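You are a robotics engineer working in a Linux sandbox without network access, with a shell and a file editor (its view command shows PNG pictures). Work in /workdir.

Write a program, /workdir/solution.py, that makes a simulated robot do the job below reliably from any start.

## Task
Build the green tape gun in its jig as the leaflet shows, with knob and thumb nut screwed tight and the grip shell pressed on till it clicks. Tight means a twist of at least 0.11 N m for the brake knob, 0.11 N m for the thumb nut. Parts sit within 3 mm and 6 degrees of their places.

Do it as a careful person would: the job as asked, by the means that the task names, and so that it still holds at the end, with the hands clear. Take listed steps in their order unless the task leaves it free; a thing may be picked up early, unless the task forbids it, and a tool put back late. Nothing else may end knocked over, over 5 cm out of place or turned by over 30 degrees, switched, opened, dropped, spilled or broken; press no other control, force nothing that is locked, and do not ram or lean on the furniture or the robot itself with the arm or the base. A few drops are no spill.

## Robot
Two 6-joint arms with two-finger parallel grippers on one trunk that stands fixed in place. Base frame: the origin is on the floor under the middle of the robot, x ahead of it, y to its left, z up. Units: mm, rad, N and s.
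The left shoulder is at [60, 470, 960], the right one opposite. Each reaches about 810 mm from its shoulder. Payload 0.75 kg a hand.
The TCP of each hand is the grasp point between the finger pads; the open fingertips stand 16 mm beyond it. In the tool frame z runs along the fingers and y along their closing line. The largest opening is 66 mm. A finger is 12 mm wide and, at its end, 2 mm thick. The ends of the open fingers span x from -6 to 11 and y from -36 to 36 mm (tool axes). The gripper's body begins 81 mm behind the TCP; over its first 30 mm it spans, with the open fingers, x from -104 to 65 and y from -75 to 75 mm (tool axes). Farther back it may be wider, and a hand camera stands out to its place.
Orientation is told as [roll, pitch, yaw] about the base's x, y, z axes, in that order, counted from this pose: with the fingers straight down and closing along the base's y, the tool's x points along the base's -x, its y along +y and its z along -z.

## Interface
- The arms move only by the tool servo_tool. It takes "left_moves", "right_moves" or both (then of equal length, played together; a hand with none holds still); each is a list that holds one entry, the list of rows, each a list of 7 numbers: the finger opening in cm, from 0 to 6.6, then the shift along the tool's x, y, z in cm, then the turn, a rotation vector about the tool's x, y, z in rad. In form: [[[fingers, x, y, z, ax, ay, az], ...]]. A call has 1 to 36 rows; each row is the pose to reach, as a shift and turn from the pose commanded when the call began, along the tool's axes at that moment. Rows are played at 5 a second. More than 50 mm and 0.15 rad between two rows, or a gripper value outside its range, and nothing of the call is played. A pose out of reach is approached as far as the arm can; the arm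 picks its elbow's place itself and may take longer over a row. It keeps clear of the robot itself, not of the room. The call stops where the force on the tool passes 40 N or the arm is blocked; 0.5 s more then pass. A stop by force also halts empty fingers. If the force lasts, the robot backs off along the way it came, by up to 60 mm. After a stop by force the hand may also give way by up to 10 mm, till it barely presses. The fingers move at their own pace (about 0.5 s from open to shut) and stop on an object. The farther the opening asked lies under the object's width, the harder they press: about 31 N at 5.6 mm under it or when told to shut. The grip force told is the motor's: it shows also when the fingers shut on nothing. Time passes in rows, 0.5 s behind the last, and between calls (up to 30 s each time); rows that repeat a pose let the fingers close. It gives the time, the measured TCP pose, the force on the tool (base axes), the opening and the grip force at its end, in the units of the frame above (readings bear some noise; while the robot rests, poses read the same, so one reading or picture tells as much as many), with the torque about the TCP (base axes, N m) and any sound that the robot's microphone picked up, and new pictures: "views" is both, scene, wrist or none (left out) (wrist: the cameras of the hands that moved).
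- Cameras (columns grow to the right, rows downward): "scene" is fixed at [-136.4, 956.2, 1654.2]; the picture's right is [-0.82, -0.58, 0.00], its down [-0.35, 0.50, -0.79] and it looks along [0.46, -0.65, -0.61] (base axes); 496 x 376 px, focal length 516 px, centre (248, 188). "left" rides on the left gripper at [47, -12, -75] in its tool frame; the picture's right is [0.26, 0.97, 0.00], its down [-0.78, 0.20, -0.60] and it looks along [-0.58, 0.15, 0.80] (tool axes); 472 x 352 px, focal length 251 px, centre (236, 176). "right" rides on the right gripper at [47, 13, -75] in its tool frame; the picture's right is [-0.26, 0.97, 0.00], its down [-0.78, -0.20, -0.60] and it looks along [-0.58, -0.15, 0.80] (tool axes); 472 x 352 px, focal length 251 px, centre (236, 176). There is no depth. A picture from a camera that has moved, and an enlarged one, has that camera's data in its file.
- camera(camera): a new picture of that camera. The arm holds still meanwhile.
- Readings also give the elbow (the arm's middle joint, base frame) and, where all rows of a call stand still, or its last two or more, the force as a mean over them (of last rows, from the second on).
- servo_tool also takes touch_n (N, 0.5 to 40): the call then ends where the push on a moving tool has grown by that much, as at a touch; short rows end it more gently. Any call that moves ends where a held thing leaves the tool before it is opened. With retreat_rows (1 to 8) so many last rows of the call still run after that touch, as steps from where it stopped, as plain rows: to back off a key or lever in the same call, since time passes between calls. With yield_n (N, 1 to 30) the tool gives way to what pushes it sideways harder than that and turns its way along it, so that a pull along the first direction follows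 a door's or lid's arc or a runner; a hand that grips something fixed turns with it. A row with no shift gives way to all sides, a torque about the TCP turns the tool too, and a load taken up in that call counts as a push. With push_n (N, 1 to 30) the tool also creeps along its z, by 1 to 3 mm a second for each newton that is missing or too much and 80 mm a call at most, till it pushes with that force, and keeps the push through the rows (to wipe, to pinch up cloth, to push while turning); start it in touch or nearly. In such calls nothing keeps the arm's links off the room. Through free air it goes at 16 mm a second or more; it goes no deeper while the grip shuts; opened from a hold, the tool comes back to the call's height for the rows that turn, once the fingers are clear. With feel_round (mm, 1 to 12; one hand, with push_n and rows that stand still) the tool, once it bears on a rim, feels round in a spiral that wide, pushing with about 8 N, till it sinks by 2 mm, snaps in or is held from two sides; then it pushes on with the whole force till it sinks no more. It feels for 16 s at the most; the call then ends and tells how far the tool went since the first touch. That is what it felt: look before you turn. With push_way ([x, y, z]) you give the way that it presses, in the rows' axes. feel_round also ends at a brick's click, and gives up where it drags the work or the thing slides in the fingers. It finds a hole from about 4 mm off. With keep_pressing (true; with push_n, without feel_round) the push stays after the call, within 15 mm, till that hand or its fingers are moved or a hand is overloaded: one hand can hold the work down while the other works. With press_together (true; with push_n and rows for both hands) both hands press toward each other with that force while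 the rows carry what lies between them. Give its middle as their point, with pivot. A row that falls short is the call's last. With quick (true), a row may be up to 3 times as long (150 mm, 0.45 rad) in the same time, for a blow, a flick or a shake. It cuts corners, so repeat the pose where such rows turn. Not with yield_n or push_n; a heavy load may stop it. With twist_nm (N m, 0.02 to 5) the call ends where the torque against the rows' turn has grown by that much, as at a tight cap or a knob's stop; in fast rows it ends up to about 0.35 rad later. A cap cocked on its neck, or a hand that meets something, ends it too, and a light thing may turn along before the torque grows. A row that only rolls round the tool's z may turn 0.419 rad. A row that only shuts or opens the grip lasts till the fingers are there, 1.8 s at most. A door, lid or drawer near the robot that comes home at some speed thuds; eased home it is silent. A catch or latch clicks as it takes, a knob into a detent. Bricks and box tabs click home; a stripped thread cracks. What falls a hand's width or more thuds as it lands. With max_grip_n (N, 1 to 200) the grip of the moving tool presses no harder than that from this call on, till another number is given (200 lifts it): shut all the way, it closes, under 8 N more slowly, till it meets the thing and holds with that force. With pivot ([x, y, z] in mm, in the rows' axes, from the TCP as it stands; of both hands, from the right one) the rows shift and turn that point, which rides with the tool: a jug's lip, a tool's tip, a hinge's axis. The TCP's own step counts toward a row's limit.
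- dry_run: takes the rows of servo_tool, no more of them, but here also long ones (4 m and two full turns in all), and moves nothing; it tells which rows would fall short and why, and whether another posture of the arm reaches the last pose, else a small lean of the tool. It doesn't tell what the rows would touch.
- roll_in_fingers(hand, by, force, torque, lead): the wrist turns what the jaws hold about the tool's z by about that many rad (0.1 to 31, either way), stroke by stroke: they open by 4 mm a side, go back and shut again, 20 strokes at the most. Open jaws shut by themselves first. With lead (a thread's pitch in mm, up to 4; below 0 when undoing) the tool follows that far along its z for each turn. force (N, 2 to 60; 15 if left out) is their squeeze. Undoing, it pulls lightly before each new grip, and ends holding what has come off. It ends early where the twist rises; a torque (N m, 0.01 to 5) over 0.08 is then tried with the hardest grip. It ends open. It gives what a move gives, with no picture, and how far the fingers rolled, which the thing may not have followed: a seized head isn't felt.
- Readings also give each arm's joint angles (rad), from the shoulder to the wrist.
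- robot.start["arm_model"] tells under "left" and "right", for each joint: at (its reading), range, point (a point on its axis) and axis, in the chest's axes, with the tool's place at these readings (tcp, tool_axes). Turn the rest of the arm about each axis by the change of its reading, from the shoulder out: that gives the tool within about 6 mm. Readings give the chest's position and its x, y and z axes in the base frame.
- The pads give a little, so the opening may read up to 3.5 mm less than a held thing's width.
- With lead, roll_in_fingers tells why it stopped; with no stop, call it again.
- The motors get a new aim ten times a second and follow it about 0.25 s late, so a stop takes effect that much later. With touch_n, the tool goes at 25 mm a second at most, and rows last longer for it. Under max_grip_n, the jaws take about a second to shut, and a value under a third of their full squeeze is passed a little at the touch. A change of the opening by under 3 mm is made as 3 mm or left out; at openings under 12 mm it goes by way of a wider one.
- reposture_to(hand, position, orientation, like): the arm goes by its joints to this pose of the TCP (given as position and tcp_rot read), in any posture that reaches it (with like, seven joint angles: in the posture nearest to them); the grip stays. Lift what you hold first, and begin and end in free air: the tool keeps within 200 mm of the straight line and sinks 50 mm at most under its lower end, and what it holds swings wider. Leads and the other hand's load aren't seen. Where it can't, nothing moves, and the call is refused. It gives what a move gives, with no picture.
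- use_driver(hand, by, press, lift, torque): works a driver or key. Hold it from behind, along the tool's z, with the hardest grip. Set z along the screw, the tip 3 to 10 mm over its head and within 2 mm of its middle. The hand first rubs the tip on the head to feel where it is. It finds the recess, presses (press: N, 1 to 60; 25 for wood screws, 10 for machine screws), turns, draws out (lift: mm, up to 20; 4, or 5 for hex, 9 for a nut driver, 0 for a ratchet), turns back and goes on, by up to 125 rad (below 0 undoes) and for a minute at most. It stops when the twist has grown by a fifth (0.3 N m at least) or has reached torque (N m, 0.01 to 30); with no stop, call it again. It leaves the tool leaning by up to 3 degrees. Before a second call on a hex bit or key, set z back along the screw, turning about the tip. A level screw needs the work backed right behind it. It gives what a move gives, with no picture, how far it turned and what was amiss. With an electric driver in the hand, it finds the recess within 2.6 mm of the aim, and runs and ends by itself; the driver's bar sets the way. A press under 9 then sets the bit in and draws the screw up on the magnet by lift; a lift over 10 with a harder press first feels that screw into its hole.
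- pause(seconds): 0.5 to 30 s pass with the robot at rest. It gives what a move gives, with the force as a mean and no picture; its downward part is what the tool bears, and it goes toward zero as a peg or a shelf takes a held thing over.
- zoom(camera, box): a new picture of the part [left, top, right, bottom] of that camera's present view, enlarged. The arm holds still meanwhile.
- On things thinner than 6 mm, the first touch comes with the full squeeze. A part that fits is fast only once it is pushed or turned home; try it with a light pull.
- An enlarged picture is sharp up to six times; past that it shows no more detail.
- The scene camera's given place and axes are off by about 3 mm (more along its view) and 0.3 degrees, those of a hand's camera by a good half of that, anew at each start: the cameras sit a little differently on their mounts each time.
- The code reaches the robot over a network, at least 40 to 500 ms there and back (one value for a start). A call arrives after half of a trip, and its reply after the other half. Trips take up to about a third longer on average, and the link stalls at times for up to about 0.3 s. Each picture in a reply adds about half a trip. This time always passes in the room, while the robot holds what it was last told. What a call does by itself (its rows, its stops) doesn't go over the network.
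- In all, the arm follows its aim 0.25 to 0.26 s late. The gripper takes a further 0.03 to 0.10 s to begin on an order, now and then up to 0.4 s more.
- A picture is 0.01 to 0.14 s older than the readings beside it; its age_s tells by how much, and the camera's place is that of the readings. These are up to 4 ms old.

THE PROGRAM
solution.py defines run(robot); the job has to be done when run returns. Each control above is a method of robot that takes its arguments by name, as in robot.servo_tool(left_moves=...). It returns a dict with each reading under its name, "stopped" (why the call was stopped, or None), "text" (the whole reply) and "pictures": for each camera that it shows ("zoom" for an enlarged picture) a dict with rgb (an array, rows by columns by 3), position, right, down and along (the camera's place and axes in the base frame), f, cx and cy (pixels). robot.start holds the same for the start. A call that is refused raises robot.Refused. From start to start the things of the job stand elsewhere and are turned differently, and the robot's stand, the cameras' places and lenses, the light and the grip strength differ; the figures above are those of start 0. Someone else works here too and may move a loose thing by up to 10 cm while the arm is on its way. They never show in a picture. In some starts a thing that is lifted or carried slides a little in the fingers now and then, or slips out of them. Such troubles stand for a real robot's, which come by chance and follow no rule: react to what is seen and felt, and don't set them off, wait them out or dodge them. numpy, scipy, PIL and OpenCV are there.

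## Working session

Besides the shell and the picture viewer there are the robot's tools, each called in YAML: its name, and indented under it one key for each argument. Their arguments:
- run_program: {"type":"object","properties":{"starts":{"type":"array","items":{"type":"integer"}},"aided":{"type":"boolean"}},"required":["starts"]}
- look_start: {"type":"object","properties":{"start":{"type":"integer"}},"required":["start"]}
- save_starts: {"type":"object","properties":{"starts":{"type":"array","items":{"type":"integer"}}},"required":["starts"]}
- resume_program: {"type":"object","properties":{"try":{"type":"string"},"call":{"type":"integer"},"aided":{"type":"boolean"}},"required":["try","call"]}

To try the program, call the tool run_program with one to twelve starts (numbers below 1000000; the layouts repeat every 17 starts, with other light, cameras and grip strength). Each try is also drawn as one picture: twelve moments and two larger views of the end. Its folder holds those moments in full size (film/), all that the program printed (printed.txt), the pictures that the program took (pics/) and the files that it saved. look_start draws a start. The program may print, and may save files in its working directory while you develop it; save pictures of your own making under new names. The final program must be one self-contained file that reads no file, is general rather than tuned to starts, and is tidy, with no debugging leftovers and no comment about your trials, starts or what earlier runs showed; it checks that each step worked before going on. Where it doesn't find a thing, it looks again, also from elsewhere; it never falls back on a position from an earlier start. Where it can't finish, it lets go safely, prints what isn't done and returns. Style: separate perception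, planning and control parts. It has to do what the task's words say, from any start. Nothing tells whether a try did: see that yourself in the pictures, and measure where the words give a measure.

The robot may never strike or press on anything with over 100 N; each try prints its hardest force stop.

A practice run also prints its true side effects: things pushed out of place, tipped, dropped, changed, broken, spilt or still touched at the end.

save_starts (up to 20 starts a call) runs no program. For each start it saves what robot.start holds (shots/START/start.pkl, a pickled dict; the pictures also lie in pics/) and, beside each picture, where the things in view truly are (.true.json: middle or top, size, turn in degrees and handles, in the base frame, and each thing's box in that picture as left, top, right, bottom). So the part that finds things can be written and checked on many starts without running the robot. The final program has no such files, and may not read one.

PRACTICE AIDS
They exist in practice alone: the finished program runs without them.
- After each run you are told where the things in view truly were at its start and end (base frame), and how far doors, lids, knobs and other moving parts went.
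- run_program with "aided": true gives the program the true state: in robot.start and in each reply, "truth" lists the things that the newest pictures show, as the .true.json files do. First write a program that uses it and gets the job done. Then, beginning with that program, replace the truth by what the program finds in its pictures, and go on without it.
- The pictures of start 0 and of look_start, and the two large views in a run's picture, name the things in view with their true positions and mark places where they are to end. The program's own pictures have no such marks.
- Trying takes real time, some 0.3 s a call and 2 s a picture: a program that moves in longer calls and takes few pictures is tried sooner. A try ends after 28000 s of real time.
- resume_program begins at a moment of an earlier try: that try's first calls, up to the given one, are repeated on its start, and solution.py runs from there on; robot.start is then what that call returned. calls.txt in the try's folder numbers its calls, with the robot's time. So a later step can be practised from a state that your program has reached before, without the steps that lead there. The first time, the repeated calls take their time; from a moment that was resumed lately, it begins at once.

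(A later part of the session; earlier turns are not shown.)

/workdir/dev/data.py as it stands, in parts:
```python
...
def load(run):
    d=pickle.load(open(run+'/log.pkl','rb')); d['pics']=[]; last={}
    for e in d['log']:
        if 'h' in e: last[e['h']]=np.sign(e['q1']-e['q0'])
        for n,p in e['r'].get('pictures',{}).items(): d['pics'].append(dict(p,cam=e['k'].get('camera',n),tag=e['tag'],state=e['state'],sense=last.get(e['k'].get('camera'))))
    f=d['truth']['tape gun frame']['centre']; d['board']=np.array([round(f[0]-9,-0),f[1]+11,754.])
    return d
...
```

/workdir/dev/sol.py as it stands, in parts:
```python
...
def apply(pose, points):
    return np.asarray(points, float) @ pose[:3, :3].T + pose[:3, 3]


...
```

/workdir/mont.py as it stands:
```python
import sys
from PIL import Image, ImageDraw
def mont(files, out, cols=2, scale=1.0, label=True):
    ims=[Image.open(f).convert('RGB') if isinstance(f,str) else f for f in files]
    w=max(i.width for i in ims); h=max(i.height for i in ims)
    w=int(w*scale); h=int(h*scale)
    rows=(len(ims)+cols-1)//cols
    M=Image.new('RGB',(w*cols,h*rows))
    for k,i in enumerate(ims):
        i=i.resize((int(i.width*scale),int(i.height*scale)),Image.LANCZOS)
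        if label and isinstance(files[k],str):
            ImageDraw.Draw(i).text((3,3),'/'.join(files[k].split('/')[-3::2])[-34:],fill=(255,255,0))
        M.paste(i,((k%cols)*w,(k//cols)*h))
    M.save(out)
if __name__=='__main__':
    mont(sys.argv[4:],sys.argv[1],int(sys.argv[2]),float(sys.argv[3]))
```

```bash
cd /workdir && cat src/45_scene.py; sed -n 1,400p src/30_fit.py | grep -n "^def \|^class \|    def " 
```

```text
class Scene:
    """What is known to be where on the table."""

    def __init__(self):
        self.frame = Placed(np.eye(4), certainty([0.6, 0.6, 0.05], [0.03, 0.03, 0.5]), FRAME_MESH, "frame")
        self.fixed = [Placed(np.eye(4), None, BOARD_MESH, "board"), self.frame]
        self.bodies = {body.name: body for body in self.fixed}
        self.clutter = np.zeros((0, 3))

    def put(self, part, pose):
        self.bodies[part.name] = Placed(pose, None, part.mesh, part.name)

    def seat(self, part):
        """The part's place on the frame, which has a little play in its jig."""
        return self.frame.pose @ part.seat

    def others(self, name=None):
        return [body for body in self.bodies.values() if body.name != name]

    def clouds(self, without=None):
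        """Points on everything that stands above the table and the board."""
        clouds = [apply(body.pose, body.mesh.cloud) for body in self.others(without) if body.name != "board"]
        return clouds + [BOARD_MESH.cloud[BOARD_MESH.cloud[:, 2] > 1], self.clutter]

    def note_surroundings(self, shots):
        """Find the leaflet, which the search for parts has to leave out."""
        leaflet = find_leaflet(shots)
        if leaflet is not None:
            self.bodies[leaflet.name] = leaflet

    def note_clutter(self, shots):
        """Put walls round the unknown things that stand beside the board."""
        plan = find_clutter(shots, self.others())
        plan[np.ix_(np.abs(PLAN_X) < BOARD[0] / 2 + 25, np.abs(PLAN_Y) < BOARD[1] / 2 + 25)] = 0
        plan[PLAN_X < 0] = 0
        rows, columns = np.nonzero(plan - cv2.erode(plan, disc(3)))
        outline = np.c_[PLAN_X[rows], PLAN_Y[columns]]
        self.clutter = np.concatenate([level(outline, z) for z in np.arange(TABLE_TOP, 80, 6)])


class Eyes:
    """Takes pictures with the hands' cameras and works out where they were taken from."""

    def __init__(self, robot, calibration, scene):
        self.robot, self.calibration, self.scene = robot, calibration, scene
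        self.woods = {side: np.array([5.0, 0.05, 0.25]) for side in SIDES}

    def trace(self, *what):
        pass

    def picture(self, side):
        return self.robot.camera(camera=side)["pictures"][side]

    def enlarged(self, side, shot, focus, radius):
        """A zoom on the ball round the focus, or None if it fills the picture anyway."""
        size = np.array([shot.width, shot.height])
        half = size / size[1] * max(shot.f * radius / np.linalg.norm(focus - shot.camera.pose[:3, 3]), size[1] / 10)
        if half[1] > 0.38 * size[1]:
            return None
        centre = np.clip(shot.pixels(focus), half, size - half)
        box = np.round(np.r_[centre - half, centre + half]).astype(int).tolist()
        return self.robot.zoom(camera=side, box=box)["pictures"]["zoom"]

    def shot(self, side, picture, camera, width):
        shot = Shot(picture, camera)
        shot.cover([solid.moved(inverse(self.calibration.mounts[side].pose)) for solid in finger_solids(width)])
        shot.wood = self.woods[side]
        return shot

    def register(self, side, joints, shots):
        """Fit the shots' common camera to the board and the frame; True if they showed well."""
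        camera, frame, fixed = shots[0].camera, self.scene.frame, self.scene.fixed
        before = frame.pose

        def placing(start, handicap):
            camera.pose, frame.pose = start, before
            return support_of(fit(shots[:1], fixed, self.scene.others(), 8)) - handicap, camera.pose, frame.pose

        doubt = np.degrees(np.sqrt(np.trace(np.linalg.inv(camera.prior)[3:, 3:])))
        if doubt > 2:
            swing_camera(shots[0], fixed, min(7, 2.5 * doubt))
        placings = [placing(camera.pose, 0)]
        if placings[0][0] < 0.78:
            camera.pose, frame.pose = camera.expected, before
            placings += [placing(start, 0.015) for start in likely_cameras(shots[0], fixed, 3)]
        support, camera.pose, frame.pose = max(placings, key=lambda entry: entry[0])
        traces = fit(shots, fixed, self.scene.others(), 4)
        enough = 0.55 if support == placings[0][0] else 0.66
        if max(support, support_of(traces)) < enough or sum(len(trace.ids) for trace in traces) < 40:
            camera.pose, frame.pose = camera.expected, before
            return False
        surprise = difference(camera.pose, camera.expected)
        if surprise @ camera.prior @ surprise > 80 and support > 0.72:
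            self.calibration.loosen(3, 0.7)
        self.calibration.learn(side, joints, camera)
        return True

    def orient(self, views):
        """Learn the cameras' mounts and the board's place from a first tour; no shots if it was not found."""
        for side in SIDES:
            own = [(picture, width) for hand, picture, _, width in views if hand == side]
            fit_mount(self.calibration.mounts[side], own)
            tints = [self.shot(side, picture, None, width).wood_tint() for picture, width in own]
            tints = [tint for tint in tints if tint is not None]
            if tints:
                self.woods[side] = np.median(tints, axis=0)
        board = find_board([self.shot(side, picture, self.calibration.camera(side, joints), width)
                            for side, picture, joints, width in views])
        if board is None:
            return []
        self.calibration.anchor(self.calibration.board @ board)
        shots = self.placed_shots(views)
        return shots if len(self.calibration.sightings) >= len(views) / 2 else []

    def placed_shots(self, views):
        """Shots of a tour's views, each fitted to the work where that shows in it."""
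        shots = [self.shot(side, picture, None, width) for side, picture, _, width in views]
        unplaced = list(zip(shots, views))[::-1]
        for _ in range(2):
            for entry in list(unplaced):
                shot, (side, _, joints, _) = entry
                shot.camera = self.calibration.camera(side, joints)
                if self.register(side, joints, [shot]):
                    unplaced.remove(entry)
        for shot in shots:
            shot.camera.prior = None
        return shots

    def has_in_view(self, arm, point):
        x, y, z = apply(inverse(arm.pose @ self.calibration.mounts[arm.side].pose), point)
        return bool(z < 330 and abs(x) < 0.7 * z and abs(y) < 0.62 * z)

    def look(self, arm, focus=None, radius=None, blockers=()):
        """Shots from where the arm is, enlarged round the focus too; tells the arm where it truly is."""
        side = arm.side
        camera = self.calibration.camera(side, arm.joints)
        shots = [self.shot(side, self.picture(side), camera, arm.width)]
        zoom = None if focus is None else self.enlarged(side, shots[0], focus, radius)
        if zoom is not None:
            shots.append(self.shot(side, zoom, camera, arm.width))
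            shots[1].enlarged = True
        for shot in shots:
            shot.blockers = list(blockers)
        placed = self.register(side, arm.joints, shots)
        if not placed and len(edges_in_view(shots[0], self.scene.fixed, 120)[0]) > 120:
            self.calibration.loosen(7, 1.5)
            camera.prior = self.calibration.camera(side, arm.joints).prior
            placed = self.register(side, arm.joints, shots)
        self.trace(side, placed, camera)
        doubt = camera.spread if placed else np.linalg.inv(camera.prior)
        camera.play, camera.prior = np.linalg.inv(doubt + np.linalg.inv(certainty(0.25, 0.02))), None
        arm.seen_from(camera.pose)
        for shot in shots:
            shot.blockers = [body for body in blockers if body.name not in PARTS]
        return shots
6:def certainty(mm, degrees):
30:def colour_tables():
46:class Placed:
49:    def __init__(self, pose, prior=None, mesh=None, name=""):
59:class Shot:
62:    def __init__(self, picture, camera):
74:    def cover(self, solids):
83:    def project(self, points):
87:    def pixels(self, points):
91:    def rays(self, pixels):
95:    def inside(self, pixels, margin=3):
100:    def edge_field(self, blur):
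110:    def wood_tint(self, where=True):
116:    def tints(self):
121:    def colour_odds(self, colour):
129:    def sweep(self, image, points, centres):
135:    def edge_normals(self, points, tangents):
141:    def relative(self, body):
144:    def sample(self, image, pixels, border=cv2.BORDER_CONSTANT):
150:def cast(shot, rays, bodies):
181:def visible_edges(shot, body, others, spacing=5.0, limit=450):
200:class Trace:
205:    def __init__(self, shot, body, others, reach, limit=450):
232:    def equations(self, blur):
248:def adjust(traces, blurs):
276:def fit(shots, bodies, others=(), reach=10.0, limit=450):
288:def edges_in_view(shot, bodies, limit):
298:def swing_camera(shot, bodies, degrees):
317:def likely_cameras(shot, bodies, count):
328:    def scores(some, blur):
344:def support_of(traces):
```

```bash
cd /workdir/dev && cat > /tmp/a.py <<'E'
import sys; sys.path.insert(0,'/workdir/dev')
from data import *
import pickle
np.set_printoptions(precision=1,suppress=True,linewidth=200)
for n in range(18,32):
    d=pickle.load(open(f'/workdir/runs/028_start51/v{n:03d}.pkl','rb')); F=d['others']['frame']
    h=d['hand']
    print(n,'post',apply(F,[45.6,75.5,78]),'frame',F[:3,3],round(np.degrees(np.arctan2(F[1,0],F[0,0])),2),'mouth',apply(d['pose'],[0,0,0]),d['truth'],'hand z',None if h is None else h[:3,2].round(2)*100)
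E
python3 /tmp/a.py; cd ..; python3 mont.py /tmp/m.png 4 1 runs/028_start51/v0{21,25}{a,b,c,d}_*.jpg
```

```text
18 post [45.5 75.5 78. ] frame [ 0.  -0.1 -0. ] 0.13 mouth [45.1 74.1 77.8] ([45, 73, 86], 0, 24) hand z [ 22. -12. -97.]
19 post [45.3 75.5 78. ] frame [ 0.  -0.1 -0. ] 0.22 mouth [46.5 75.4 77.5] ([46, 75, 86], 1, 24) hand z [ 23. -14. -96.]
20 post [46.1 75.4 78. ] frame [ 0.6 -0.2 -0. ] 0.04 mouth [53.2 76.2 77.3] ([54, 75, 85], 6, 25) hand z [ 24. -14. -96.]
21 post [45.7 76.8 78. ] frame [0.8 0.8 0. ] 0.56 mouth [45.9 76.6 80.3] ([46, 76, 89], 2, 38) hand z [ 37.  -8. -93.]
22 post [46.3 76.5 78. ] frame [1.1 0.8 0. ] 0.35 mouth [43.1 78.3 81.5] ([46, 77, 89], 0, 39) hand z [ 35.  -7. -94.]
23 post [47.  75.5 78. ] frame [ 0.8  0.3 -0. ] -0.44 mouth [46.4 77.6 82.1] ([47, 76, 90], 0, 39) hand z [ 34.  -8. -94.]
24 post [47.1 75.1 78. ] frame [ 1.2 -0.2 -0. ] -0.29 mouth [48.3 77.5 77. ] ([50, 76, 85], 4, 40) hand z [ 37.  -9. -93.]
25 post [44.6 78.4 78. ] frame [0.6 2.  0. ] 1.19 mouth [44.6 76.9 79.9] ([45, 76, 88], 1, 70) hand z [ 42.  13. -90.]
26 post [45.  78.4 78. ] frame [0.8 2.1 0. ] 1.08 mouth [46.3 78.2 76.6] ([46, 78, 85], 4, 68) hand z [ 43.  12. -90.]
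27 post [45.6 76.3 78. ] frame [0.2 0.6 0. ] 0.21 mouth [54.9 81.9 79.4] ([57, 83, 87], 11, 68) hand z [ 44.  10. -89.]
28 post [43.8 76.3 78. ] frame [-0.5  0.1  0. ] 0.99 mouth [46.4 74.3 80.4] ([46, 76, 89], 9, -32) hand z [  0. -62. -79.]
29 post [46.5 75.4 78. ] frame [ 0.1  0.4 -0. ] -0.62 mouth [43.7 76.1 83.9] ([43, 76, 92], 0, -32) hand z [ -2. -49. -87.]
30 post [43.1 76.9 78. ] frame [-0.6  0.2  0. ] 1.43 mouth [47.5 74.7 78.3] ([47, 72, 87], 16, -33) hand z [ -0. -52. -86.]
31 post [43.3 76.9 78. ] frame [-0.5  0.3  0. ] 1.39 mouth [50.9 56.4 82.8] ([49, 67, 81], 38, -28) hand z [  2. -53. -85.]
```

View /tmp/m.png

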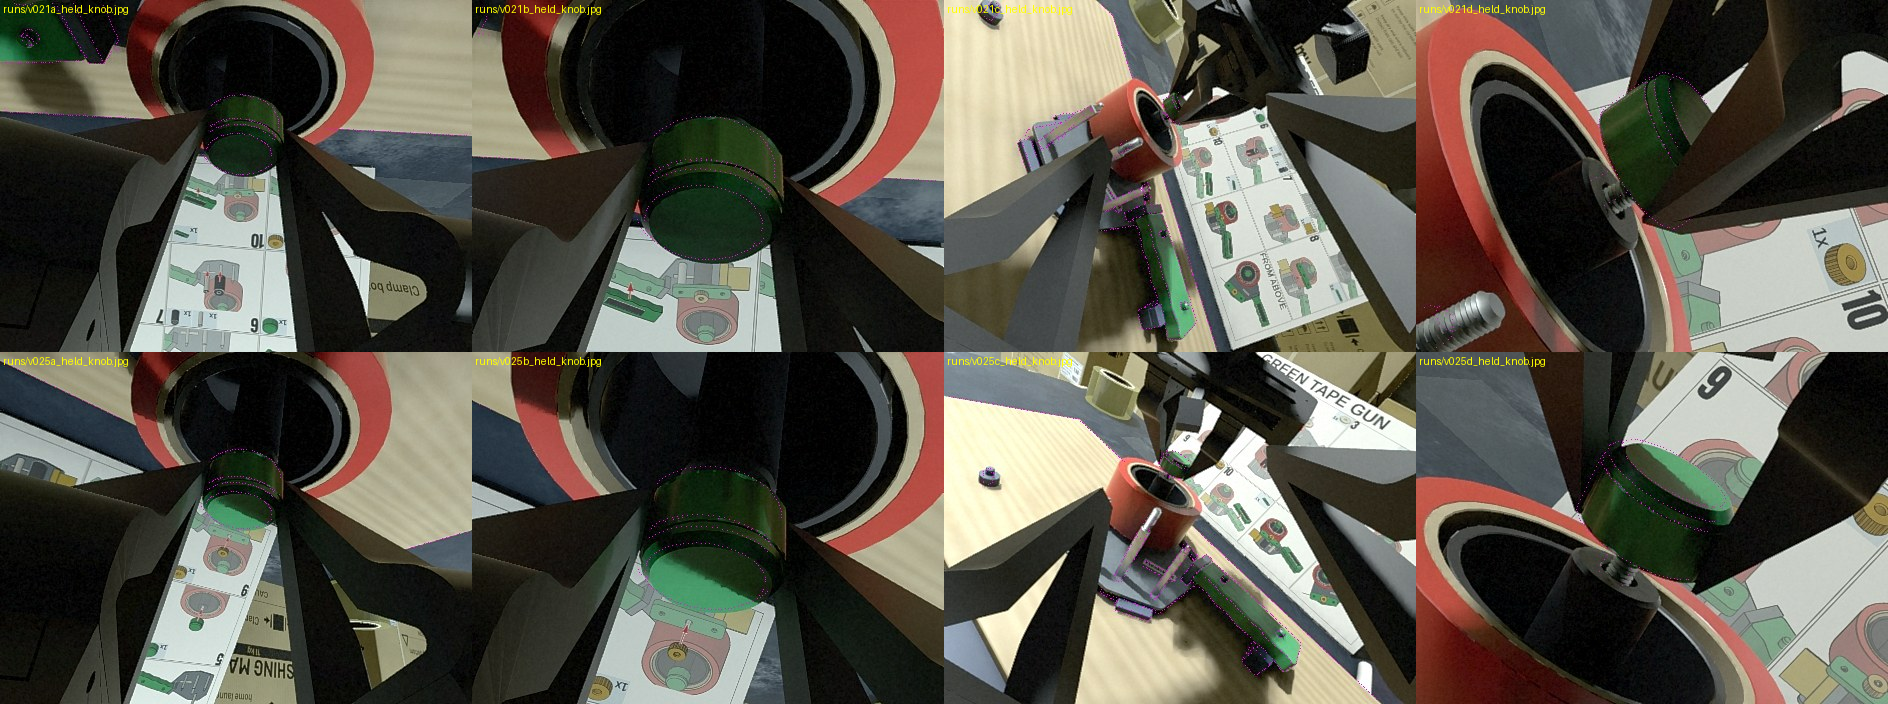

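```bash
cd /workdir && cat src/30_fit.py
```

```text
# ======================================================================
# Perception: fitting models to the edges in pictures
# ======================================================================


def certainty(mm, degrees):
    """An information matrix from standard deviations along the work's axes."""
    spread = np.r_[np.broadcast_to(mm, 3), np.radians(np.broadcast_to(degrees, 3))]
    return np.diag(1.0 / spread ** 2)


# Shades of each colour against the board's wood: brightness, red over green and
# green over blue, then their spreads (hundredths of a natural logarithm).
SHADES = {
    "wood": [(-75, 0, 4, 47, 3, 8), (-20, 0, 1, 25, 3, 4), (0, 0, 0, 12, 2, 3)],
    "table": [(-114, -27, -42, 23, 4, 3), (-56, -21, -38, 23, 3, 3), (-106, -14, -29, 60, 5, 7)],
    "green": [(-96, -83, 32, 30, 25, 9), (-45, -92, 23, 15, 10, 5), (-20, -55, 12, 25, 18, 9)],
    "red": [(-118, 89, -2, 29, 17, 9), (-117, 68, 14, 18, 12, 5), (-46, 82, -9, 20, 19, 8)],
    "yellow": [(-55, 8, 110, 35, 3, 16), (-19, 7, 90, 17, 3, 18), (10, 4, 40, 20, 3, 15)],
    "brass": [(-90, 10, 51, 52, 6, 20), (-33, 9, 62, 33, 3, 8), (38, -2, 0, 16, 4, 24)],
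    "black": [(-202, -6, -25, 17, 4, 5), (-150, -2, -5, 40, 4, 10), (-99, -13, -25, 49, 3, 3)],
    "rubber": [(-144, -1, 1, 25, 3, 7), (-102, -8, -16, 39, 5, 6), (-65, -12, -25, 21, 2, 3)],
    "white": [(-41, -2, -2, 25, 3, 6), (-2, -6, -13, 15, 2, 3), (21, -9, -19, 18, 2, 4)],
    "felt": [(-65, -9, -11, 25, 3, 4), (3, -8, -15, 22, 4, 5), (21, -10, -16, 9, 2, 2)],
}
TINT_AXES = np.array([[1, 1, 1], [3, -3, 0], [0, 3, -3]], np.float32) / 3
TINT_LOW, TINT_STEP, TINT_COUNT = np.float32([-260, -140, -60]), np.float32([10, 2, 2]), (34, 141, 106)


def colour_tables():
    """For every tint, the log odds of each colour against the board and the table."""
    axes = [low + step * np.arange(count) for low, step, count in zip(TINT_LOW, TINT_STEP, TINT_COUNT)]
    density = {name: 0.0 for name in SHADES}
    for name, shades in SHADES.items():
        for shade in shades:
            bells = [np.exp(-0.5 * ((axis - mean) / spread) ** 2) / spread
                     for axis, mean, spread in zip(axes, shade[:3], shade[3:])]
            density[name] += np.einsum("i,j,k->ijk", *bells).ravel()
    ground = 0.4 * (density["wood"] + density["table"]) + 0.02 * sum(density.values())
    return {name: np.float32(np.clip(np.log((density[name] + 1e-6) / (ground + 3e-6)), -2, 2)) for name in SHADES}


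COLOUR_ODDS = colour_tables()


class Placed:
    """A camera or a body: its pose, and what was believed of it beforehand."""

    def __init__(self, pose, prior=None, mesh=None, name=""):
        self.pose = pose.copy()
        self.expected = pose.copy()
        self.prior = prior
        self.mesh = mesh
        self.name = name
        self.spread = None
        self.play = None


class Shot:
    """One picture, with the camera it was taken by."""

    def __init__(self, picture, camera):
        self.height, self.width = picture["rgb"].shape[:2]
        self.f = picture["f"]
        self.middle = np.array([picture["cx"], picture["cy"]]) - 0.5
        self.camera = camera
        self.enlarged = False
        self.log = np.log(picture["rgb"].astype(np.float32) + 18.0)
        self.free = np.ones((self.height, self.width), np.uint8)
        self.blockers = []
        self.fields = {}
        self.wood = None

    def cover(self, solids):
        """Leave out the pixels behind solids given in the camera's frame."""
        for solid in solids:
            for band in zip(solid.rings, solid.rings[1:]):
                outline = cv2.convexHull(np.round(self.project(np.concatenate(band))).astype(np.int32))
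                cv2.fillConvexPoly(self.free, outline, 0)
        size = 2 * int(1.5 + self.f / 200) + 1
        self.free = cv2.erode(self.free, np.ones((size, size), np.uint8))

    def project(self, points):
        """Pixels of points given in the camera's frame."""
        return self.f * points[..., :2] / np.maximum(points[..., 2:], 1.0) + self.middle

    def pixels(self, points):
        """Pixels of points given in the work's frame."""
        return self.project(apply(inverse(self.camera.pose), points))

    def rays(self, pixels):
        pixels = np.asarray(pixels, float)
        return np.concatenate([(pixels - self.middle) / self.f, np.ones(pixels.shape[:-1] + (1,))], -1)

    def inside(self, pixels, margin=3):
        bounded = np.clip(pixels, margin, np.array([self.width, self.height]) - 1 - margin)
        whole = np.round(bounded).astype(int)
        return (bounded == pixels).all(-1) & (self.free[whole[..., 1], whole[..., 0]] > 0)

    def edge_field(self, blur):
        """How surely an edge runs through each pixel, with its direction doubled."""
        if blur not in self.fields:
            smooth = cv2.GaussianBlur(self.log, (0, 0), 0.9)
            gx, gy = cv2.Sobel(smooth, -1, 1, 0) / 8, cv2.Sobel(smooth, -1, 0, 1) / 8
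            xx, yy, xy = (gx * gx).sum(2), (gy * gy).sum(2), (gx * gy).sum(2)
            field = np.dstack([xx - yy, 2 * xy]) * (self.free / (xx + yy + 0.002))[..., None]
            self.fields[blur] = cv2.GaussianBlur(field, (0, 0), blur)
        return self.fields[blur]

    def wood_tint(self, where=True):
        """The tint of the wood in this picture, or None if little of it shows."""
        tints = cv2.blur(self.log, (3, 3)) @ TINT_AXES.T
        woody = (np.abs(tints - [5.0, 0.05, 0.25]) < [0.6, 0.09, 0.11]).all(2) & (self.free > 0) & where
        return np.percentile(tints[woody], [60, 50, 50], axis=0).diagonal() if woody.sum() > 1500 else None

    def tints(self):
        if "tints" not in self.fields:
            self.fields["tints"] = cv2.GaussianBlur(self.log, (0, 0), 0.8) @ TINT_AXES.T - np.float32(self.wood)
        return self.fields["tints"]

    def colour_odds(self, colour):
        """For each pixel, the log odds of that colour against the background."""
        if colour not in self.fields:
            cells = np.round((100 * self.tints() - TINT_LOW) / TINT_STEP).astype(int)
            cells = np.ravel_multi_index(np.moveaxis(cells, -1, 0), TINT_COUNT, mode="clip")
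            self.fields[colour] = COLOUR_ODDS[colour][cells] * self.free
        return self.fields[colour]

    def sweep(self, image, points, centres):
        """The image's values at the points, shifted by each of the centres (camera's frame)."""
        x, y, z = np.float32(centres).T[:, :, None] + np.float32(points).T[:, None]
        z = np.float32(self.f) / np.maximum(z, 1)
        return cv2.remap(image, x * z + np.float32(self.middle[0]), y * z + np.float32(self.middle[1]), cv2.INTER_LINEAR)

    def edge_normals(self, points, tangents):
        """Pixels and doubled normals of edge points given in the camera's frame."""
        pixels = self.project(points)
        dx, dy = np.moveaxis(unit(self.project(points + 0.1 * tangents) - pixels), -1, 0)
        return pixels, np.stack([dy * dy - dx * dx, -2 * dx * dy], -1)

    def relative(self, body):
        return inverse(self.camera.pose) @ body.pose

    def sample(self, image, pixels, border=cv2.BORDER_CONSTANT):
        places = pixels.reshape(len(pixels), -1, 2).astype(np.float32)
        values = cv2.remap(image, places, None, cv2.INTER_LINEAR, borderMode=border)
        return values.reshape(pixels.shape[:-1] + image.shape[2:])


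def cast(shot, rays, bodies):
    """Depth, body and colour of the first surface along each ray."""
    depth = np.full(len(rays), np.inf)
    owner = np.full(len(rays), -1)
    colour = np.zeros(len(rays), int)
    directions = unit(rays)
    for number, body in enumerate(bodies):
        pose, mesh = shot.relative(body), body.mesh
        centre = apply(pose, mesh.centre)
        near = np.flatnonzero(centre @ centre - np.maximum(directions @ centre, 0) ** 2 < mesh.radius ** 2)
        if not len(near):
            continue
        a, b, c = apply(pose, mesh.corners)[mesh.triangles].transpose(1, 0, 2)
        walls = np.array([np.cross(b, a), np.cross(c, b), np.cross(a, c)])
        volume = (walls[0] * c).sum(1)
        facing = np.flatnonzero(volume > 0)
        walls = walls[:, facing]
        some = rays[near].astype(np.float32)
        hit = some @ walls[0].T.astype(np.float32) >= 0
        hit &= some @ walls[1].T.astype(np.float32) >= 0
        hit &= some @ walls[2].T.astype(np.float32) >= 0
        ray, face = np.nonzero(hit)
        reach = volume[facing][face] / np.maximum((rays[near][ray] * walls.sum(0)[face]).sum(1), 1e-9)
        order = np.argsort(-reach)
        ray, face, reach = near[ray[order]], facing[face[order]], reach[order]
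        nearer = reach < depth[ray]
        ray = ray[nearer]
        depth[ray], owner[ray], colour[ray] = reach[nearer], number, mesh.colours[face[nearer]]
    return depth, owner, colour


def visible_edges(shot, body, others, spacing=5.0, limit=450):
    """Indices of the body's edge points that show in the shot, and their spacing in pixels."""
    pose, mesh = shot.relative(body), body.mesh
    ids = mesh.edges_facing(inverse(pose)[:3, 3])
    points = apply(pose, mesh.points[ids])
    pixels = shot.project(points)
    keep = shot.inside(pixels) & (points[:, 2] > 20)
    ids, points, pixels = ids[keep], points[keep], pixels[keep]
    while True:
        cells = (pixels // spacing).astype(int) @ [1, 1000]
        kept = np.unique(cells, return_index=True)[1]
        if len(kept) <= 2 * limit:
            break
        spacing *= 1.3
    ids, points = ids[kept], points[kept]
    depth = cast(shot, points / points[:, 2:], [body] + shot.blockers + [b for b in others if b is not body])[0]
    return ids[depth > points[:, 2] - 1.2], spacing


class Trace:
    """The picture's edges found beside a body's projected edge points."""

    PEAKS = 4

    def __init__(self, shot, body, others, reach, limit=450):
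        self.shot, self.body = shot, body
        self.ids, self.spacing = visible_edges(shot, body, others, limit=limit)
        self.points = body.mesh.points[self.ids]
        self.support = np.zeros(len(self.ids))
        if not len(self.ids):
            return
        pose = shot.relative(body)
        self.pixels = shot.project(apply(pose, self.points))
        along = unit(shot.project(apply(pose, self.points + 0.1 * body.mesh.tangents[self.ids])) - self.pixels)
        self.across = along[:, ::-1] * [1, -1]
        steps = np.arange(-int(reach) - 3, int(reach) + 4)
        line = self.pixels[:, None] + steps[:, None] * self.across[:, None]
        band = line[:, :, None] + np.array([-2.0, -1.0, 0.0, 1.0, 2.0])[:, None] * along[:, None, None]
        profile = shot.sample(shot.log, band, cv2.BORDER_REPLICATE).mean(2)
        slope = gaussian_filter1d(profile, 1.0, axis=1, order=1)
        grey = slope.mean(2)
        strength = np.sqrt(grey ** 2 + 2.0 * ((slope - grey[..., None]) ** 2).sum(2))
        left, mid, right = strength[:, :-2], strength[:, 1:-1], strength[:, 2:]
        peak = (mid > left) & (mid >= right) & shot.inside(line[:, 1:-1], 1)
        offset = steps[1:-1] + 0.5 * (left - right) / np.minimum(left - 2 * mid + right, -1e-9)
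        weight = peak * mid ** 2 / (mid ** 2 + 0.035 ** 2)
        rank = np.argsort(-weight * np.exp(-0.5 * (steps[1:-1] / reach) ** 2), axis=1)[:, :self.PEAKS]
        self.weights = np.take_along_axis(weight, rank, 1)
        self.offsets = np.clip(np.take_along_axis(offset, rank, 1), -reach - 3, reach + 3)
        self.equations(1.0)

    def equations(self, blur):
        """Weighted residuals (pixels) and their gradients by the body's place."""
        shot = self.shot
        world = apply(self.body.pose, self.points)
        local = apply(inverse(shot.camera.pose), world)
        moved = ((shot.project(local) - self.pixels) * self.across).sum(1)
        misses = self.offsets - moved[:, None]
        odds = self.weights * np.exp(-0.5 * (misses / blur) ** 2)
        total = odds.sum(1)
        self.support = total / (total + 0.15)
        residual = (odds * misses).sum(1) / (total + 1e-12)
        depth = np.maximum(local[:, 2:], 1.0)
        slope = np.c_[self.across, -(self.across * local[:, :2]).sum(1, keepdims=True) / depth] * shot.f / depth
        return world, slope @ shot.camera.pose[:3, :3].T, residual, self.support


def adjust(traces, blurs):
    """Move every camera and body that has a prior so that the edges agree."""
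    traces = [t for t in traces if len(t.ids)]
    free = list({id(n): n for t in traces for n in (t.body, t.shot.camera) if n.prior is not None}.values())
    slots = {id(n): slice(6 * i, 6 * i + 6) for i, n in enumerate(free)}
    for blur in blurs:
        normal, pull = np.zeros((6 * len(free),) * 2), np.zeros(6 * len(free))
        for node in free:
            normal[slots[id(node)], slots[id(node)]] = node.prior
            pull[slots[id(node)]] = node.prior @ difference(node.expected, node.pose)
        for trace in traces:
            world, slope, residual, weight = trace.equations(blur)
            rows = np.zeros((len(world), len(pull)))
            for node, sign in ((trace.body, 1), (trace.shot.camera, -1)):
                if id(node) in slots:
                    rows[:, slots[id(node)]] = sign * np.c_[slope, np.cross(world - node.pose[:3, 3], slope)]
            weighted = rows * (weight / (2.0 + blur ** 2))[:, None]
            normal += weighted.T @ rows
            pull += weighted.T @ residual
        if not free:
            return
        step = np.linalg.solve(normal, pull)
        for node in free:
            node.pose = nudged(node.pose, step[slots[id(node)]])
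    for node in free:
        node.spread = np.linalg.inv(normal)[slots[id(node)], slots[id(node)]]


def fit(shots, bodies, others=(), reach=10.0, limit=450):
    """Fit from coarse to fine; returns the last traces."""
    everything = list(bodies) + [b for b in others if b not in bodies]
    while True:
        traces = [Trace(s, b, everything, reach, limit) for s in shots for b in bodies]
        last = reach <= 3.0
        adjust(traces, np.geomspace(reach / 2, 0.8 if last else reach / 4.5, 5))
        if last:
            return traces
        reach = max(reach / 2, 3.0)


def edges_in_view(shot, bodies, limit):
    """Points on the bodies' visible edges and their directions, in the camera's frame."""
    points, tangents = [], []
    for body in bodies:
        ids, pose = visible_edges(shot, body, bodies, limit=limit)[0], shot.relative(body)
        points.append(apply(pose, body.mesh.points[ids]))
        tangents.append(body.mesh.tangents[ids] @ pose[:3, :3].T)
    return np.concatenate(points), np.concatenate(tangents)


def swing_camera(shot, bodies, degrees):
    """Turn a roughly known camera to where most of the bodies' edges match."""
    points, tangents = edges_in_view(shot, bodies, 200)
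    if len(points) < 20:
        return
    middle = unit(unit(points).mean(0))
    across = unit(np.cross([0, 1, 0], middle))
    axes = np.array([across, np.cross(middle, across), middle])
    for span, step, blur in ((degrees, 0.8, 2.5), (0.8, 0.27, 1.0)):
        steps = np.arange(-span, span + 0.01, step)
        turns = Rotation.from_rotvec(grid(steps, steps, steps[::2]) @ axes, degrees=True).as_matrix()
        turns = turns.astype(np.float32)
        normals = shot.edge_normals(points, tangents)[1]
        pixels = shot.project(points.astype(np.float32) @ turns.transpose(0, 2, 1))
        turn = turns[(shot.sample(shot.edge_field(blur), pixels) * normals).sum((1, 2)).argmax()]
        points, tangents = points @ turn.T, tangents @ turn.T
        shot.camera.pose = shot.camera.pose @ rigid(rotation(-rotation_vector(turn)))


def likely_cameras(shot, bodies, count):
    """Distinct poses, within the doubt about the camera, from which the bodies' edges match best."""
    pose = shot.camera.pose
    points, tangents = edges_in_view(shot, bodies, 120)
    if len(points) < 70:
        return []
    pixels, normals = shot.edge_normals(points, tangents)
    axes = 1.5 * np.linalg.cholesky(np.linalg.inv(shot.camera.prior) + np.linalg.inv(certainty(2, 0.5))).T
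    slopes = np.float32([100 * (shot.project(apply(inverse(nudged(pose, axis / 100)) @ pose, points)) - pixels) for axis in axes])
    draws = np.random.default_rng(0).standard_normal((12000, 6), np.float32)

    def scores(some, blur):
        moved = np.float32(pixels) + np.tensordot(some.reshape(-1, 6), slopes, 1)
        return shot.sample(shot.edge_field(blur), moved).reshape(*some.shape[:-1], -1) @ np.float32(normals).ravel()

    best = draws[np.argsort(-scores(draws, 4.0))[:24]]
    for size, blur in ((0.3, 2.5), (0.12, 1.3)):
        near = best[:, None] + size * draws[:250]
        found = scores(near, blur)
        best = near[np.arange(len(near)), found.argmax(1)][np.argsort(-found.max(1))]
    distinct = []
    for draw in best:
        if all(np.abs(np.tensordot(draw - other, slopes, 1)).mean() > 2 for other in distinct):
            distinct.append(draw)
    return [nudged(pose, draw @ axes) for draw in distinct[:count]]


def support_of(traces):
    """The share of the traced edge points that found an edge; zero if there are hardly any."""
    support = np.concatenate([trace.support for trace in traces])
    return support.mean() if len(support) > 8 else 0.0
```

```bash
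cd /workdir && cat src/20_shapes.py; cat dev/dumps.py; cat dev/data.py | head -70
```

```text
# ======================================================================
# Shapes: solids, meshes and the models of everything in the job
# ======================================================================


COLOUR_NAMES = ("open", "wood", "blue", "plate", "steel", "green", "black", "red", "card",
                "felt", "rubber", "white", "yellow", "brass", "finger", "hole", "paper")


class Solid:
    """Rings of equally many corners, joined into a closed surface."""

    def __init__(self, rings, colours, drawn=True):
        self.rings = np.array(rings, float)
        bands = len(self.rings) + 1
        self.colours = [colours] * bands if isinstance(colours, str) else colours
        self.drawn = drawn

    def moved(self, pose):
        return Solid(apply(pose, self.rings), self.colours, self.drawn)


def circle(radius, centre=(0, 0), sides=24):
    turn = np.arange(sides) * 2 * np.pi / sides
    return np.c_[np.cos(turn), np.sin(turn)] * radius + centre


def rectangle(length, width, centre=(0, 0), degrees=0.0):
    corners = np.array([[1, 1], [-1, 1], [-1, -1], [1, -1]]) * [length, width] / 2
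    return corners @ rot_z(degrees)[:2, :2].T + centre


def rounded(outline, radii, steps=4):
    """A polygon with its corners replaced by arcs."""
    outline = np.asarray(outline, float)
    points = []
    for i, radius in enumerate(np.broadcast_to(radii, len(outline))):
        corner = outline[i]
        if radius == 0:
            points.append(corner)
            continue
        back = unit(outline[i - 1] - corner)
        ahead = unit(outline[(i + 1) % len(outline)] - corner)
        half = np.arccos(back @ ahead) / 2
        centre = corner + unit(back + ahead) * radius / np.sin(half)
        first = corner + back * radius / np.tan(half) - centre
        last = corner + ahead * radius / np.tan(half) - centre
        for share in np.linspace(0, 1, steps + 1):
            points.append(centre + radius * unit(first + share * (last - first)))
    return np.array(points)


def level(outline, z):
    return np.c_[outline, np.full(len(outline), float(z))]


def prism(outline, bottom, top, colour, drawn=True):
    """An anticlockwise outline, extruded along z."""
    return Solid([level(outline, bottom), level(outline, top)], colour, drawn)


def lathe(profile, colours, centre=(0, 0), sides=24, drawn=True):
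    """A profile of (radius, z) points, from the underside round to the top."""
    return Solid([level(circle(r, centre, sides), z) for r, z in profile], colours, drawn)


def decal(outline, z, colour, facing=1):
    """A flat mark on a face: a hole, a label or an inlay."""
    return Solid([level(outline[::facing], z + 0.05 * facing)], colour)


class Mesh:
    """Triangles for occlusion and colour, and points along every edge."""

    CREASE = np.cos(np.radians(38))

    def __init__(self, solids, spacing=1.5):
        corners, triangles, colours, edges, normals, sides = [], [], [], [], [], []
        for solid in solids:
            self._add(solid, corners, triangles, colours, edges, normals, sides)
        self.corners = np.array(corners)
        self.triangles = np.array(triangles)
        self.colours = np.array([COLOUR_NAMES.index(c) for c in colours])
        self.edges = np.array(edges, int).reshape(-1, 2)
        spans = np.diff(self.corners[self.edges], axis=1)[:, 0]
        counts = np.ceil(np.linalg.norm(spans, axis=1) / spacing - 1e-6).astype(int)
        self.edge_of = np.repeat(np.arange(len(counts)), counts)
        share = (np.arange(counts.sum()) - (np.cumsum(counts) - counts)[self.edge_of] + 0.5) / counts[self.edge_of]
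        self.points = (self.corners[self.edges[self.edge_of, 0]]
                       + spans[self.edge_of] * share[:, None])
        self.spacing = spacing
        self.directions = unit(spans)
        self.tangents = self.directions[self.edge_of]
        self.normals = np.array(normals).reshape(-1, 2, 3)
        self.creased = (self.normals[:, 0] * self.normals[:, 1]).sum(1) < self.CREASE
        self.creased |= np.array([first != second for first, second in sides], bool)
        low, high = self.corners.min(0), self.corners.max(0)
        self.centre, self.radius = (low + high) / 2, np.linalg.norm(high - low) / 2

    def edges_facing(self, eye):
        """Indices of the points on outlines and on creases that face the eye."""
        sight = unit(eye - self.corners[self.edges[:, 0]])
        facing = (self.normals * sight[:, None]).sum(2)
        shown = (facing[:, 0] * facing[:, 1] < 0) | (self.creased & (facing.min(1) > 0.08))
        shown &= np.abs((self.directions * sight).sum(1)) < 0.97
        return np.flatnonzero(shown[self.edge_of])

    def surface(self, spacing):
        """Points spread over the faces, with their normals and colours."""
        a, b, c = self.corners[self.triangles].transpose(1, 0, 2)
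        normals = np.cross(b - a, c - a)
        areas = np.cumsum(np.linalg.norm(normals, axis=1)) / 2
        faces = np.searchsorted(areas, np.arange(0.5, areas[-1] / spacing ** 2) * spacing ** 2)
        u, v = (np.arange(len(faces))[:, None] * [0.7548777, 0.5698403] % 1).T[:, :, None]
        points = a[faces] + np.sqrt(u) * ((b - a)[faces] + v * (c - b)[faces])
        return points, unit(normals[faces]), self.colours[faces]

    def cloud(self):
        """Points all over the body, close enough together to test for clearance."""
        return np.r_[self.corners, self.points, self.surface(np.clip(self.radius / 25, 1.5, 6))[0]]

    @staticmethod
    def _add(solid, corners, triangles, colours, edges, normals, sides):
        rings = solid.rings
        count, size = rings.shape[:2]
        index = len(corners) + np.arange(count * size).reshape(count, size)
        after = np.roll(index, -1, axis=1)
        corners.extend(rings.reshape(-1, 3))
        following = np.roll(rings, -1, axis=1)
        caps = unit(np.cross(rings, following).sum(1))
        faces = unit(np.cross(following[1:] - rings[:-1], rings[1:] - following[:-1]))
        below = -caps[0] if count > 1 else caps[0]
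        faces = np.concatenate([np.tile(below, (1, size, 1)), faces, np.tile(caps[-1], (1, size, 1))])
        for ring, colour, order in ((-1, solid.colours[-1], 1), (0, solid.colours[0], -1))[:count]:
            if colour != "open":
                corners.append(rings[ring].mean(0))
                triangles.extend((len(corners) - 1, *(a, b)[::order])
                                 for a, b in zip(index[ring], after[ring]))
                colours.extend([colour] * size)
        for k, i in itertools.product(range(count), range(size)):
            band = k + 1 < count
            if band:
                triangles.append((index[k, i], after[k, i], after[k + 1, i]))
                triangles.append((index[k, i], after[k + 1, i], index[k + 1, i]))
                colours.extend([solid.colours[k + 1]] * 2)
            if not solid.drawn:
                continue
            pair = (solid.colours[k], solid.colours[k + 1]) if count > 1 else (solid.colours[0], "open")
            if count == 1 or "open" not in pair:
                edges.append((index[k, i], after[k, i]))
                normals.append((faces[k, i], faces[k + 1, i]))
                sides.append(pair)
            if band:
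                edges.append((index[k, i], index[k + 1, i]))
                normals.append((faces[k + 1, i - 1], faces[k + 1, i]))
                sides.append((solid.colours[k + 1],) * 2)


from data import *
def load_dump(f):
    d=pickle.load(open(f,'rb')); part=PARTS[d['name']]; S=Scene(); S.frame.pose=d['others']['frame']; S.frame.expected=np.eye(4)
    for n,p in d['others'].items():
        if n in PARTS: S.put(PARTS[n],p)
    shots=[]
    for e in d['shots']:
        if not e['enlarged']: cam=Placed(e['camera'])
        s=Shot(e,cam); s.enlarged=e['enlarged']; s.wood=e['wood']; s.free=np.unpackbits(e['free'])[:s.width*s.height].reshape(s.height,s.width)
        s.blockers=[Placed(p,None,hand_mesh(min(a,b) if len(shots)>0 and not(len(shots)==1 and s.enlarged) else max(a,b)),'hand') for p,a,b in e['blockers']]
        shots.append(s)
    return d,part,S,shots
def by_camera(shots):
    out=[]
    for s in shots:
        if s.enlarged: out[-1].append(s)
        else: out.append([s])
    return out
from sol import *
import pickle,glob,time,sys
from PIL import Image
sys.path.insert(0,'/workdir')
from mont import mont
np.set_printoptions(precision=1,suppress=True,linewidth=200)
NAMES={'washer':'felt washer','hub':'tape hub','roll':'red tape roll','knob':'brake knob','guide':'guide roller','rubber':'rubber roller','wiper':'tape wiper','cheek':'cheek plate','nut':'thumb nut','shell':'grip shell'}
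RUNS=sorted(glob.glob('/workdir/runs/00[89]*'))
def reading(L,st,h): return L.solve(rigid(Rotation.from_euler('xyz',st[h+'_tcp_rot']).as_matrix()@TOOL_DOWN,st[h+'_position']))
def load(run):
    d=pickle.load(open(run+'/log.pkl','rb')); d['pics']=[]; last={}
    for e in d['log']:
        if 'h' in e: last[e['h']]=np.sign(e['q1']-e['q0'])
        for n,p in e['r'].get('pictures',{}).items(): d['pics'].append(dict(p,cam=e['k'].get('camera',n),tag=e['tag'],state=e['state'],sense=last.get(e['k'].get('camera'))))
    f=d['truth']['tape gun frame']['centre']; d['board']=np.array([round(f[0]-9,-0),f[1]+11,754.])
    return d
def overlay(shot,bodies,others=(),scale=1,g=.8):
    im=cv2.resize((255*(np.clip(np.exp(shot.log)-18,0,255)/255)**g).astype('uint8'),None,fx=scale,fy=scale,interpolation=cv2.INTER_CUBIC)
    for b in bodies:
        ids=visible_edges(shot,b,list(bodies)+list(others),spacing=3,limit=3000)[0]
        for p in shot.project(apply(shot.relative(b),b.mesh.points[ids])):
            x,y=np.round((p+.5)*scale-.5).astype(int); w=2 if scale>1.5 else 1; im[y:y+w,x:x+w]=(255,0,255)
    return Image.fromarray(im)

def pose_error(part,a,b):
    out=[]
    for t in part.twins:
        c=b@t; d=np.linalg.norm(apply(a,part.mesh.centre)-apply(c,part.mesh.centre))
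        out.append((angle_between(a[:3,2],c[:3,2]) if part.round else gap(a,c)[1],d))
    return min(out)[::-1]
def shots(P):
    S=[]
    for p in P:
        s=Shot(p,Placed(p['pose'])); s.cover([x.moved(inverse(p['mount'])) for x in finger_solids(p['state'][p['cam']+'_grip_width'])]); S.append(s)
    for h in SIDES:
        w=np.median([t for t in (s.wood_tint() for s,p in zip(S,P) if p['cam']==h) if t is not None],0)
        for s,p in zip(S,P):
            if p['cam']==h: s.wood=w
    return S
```

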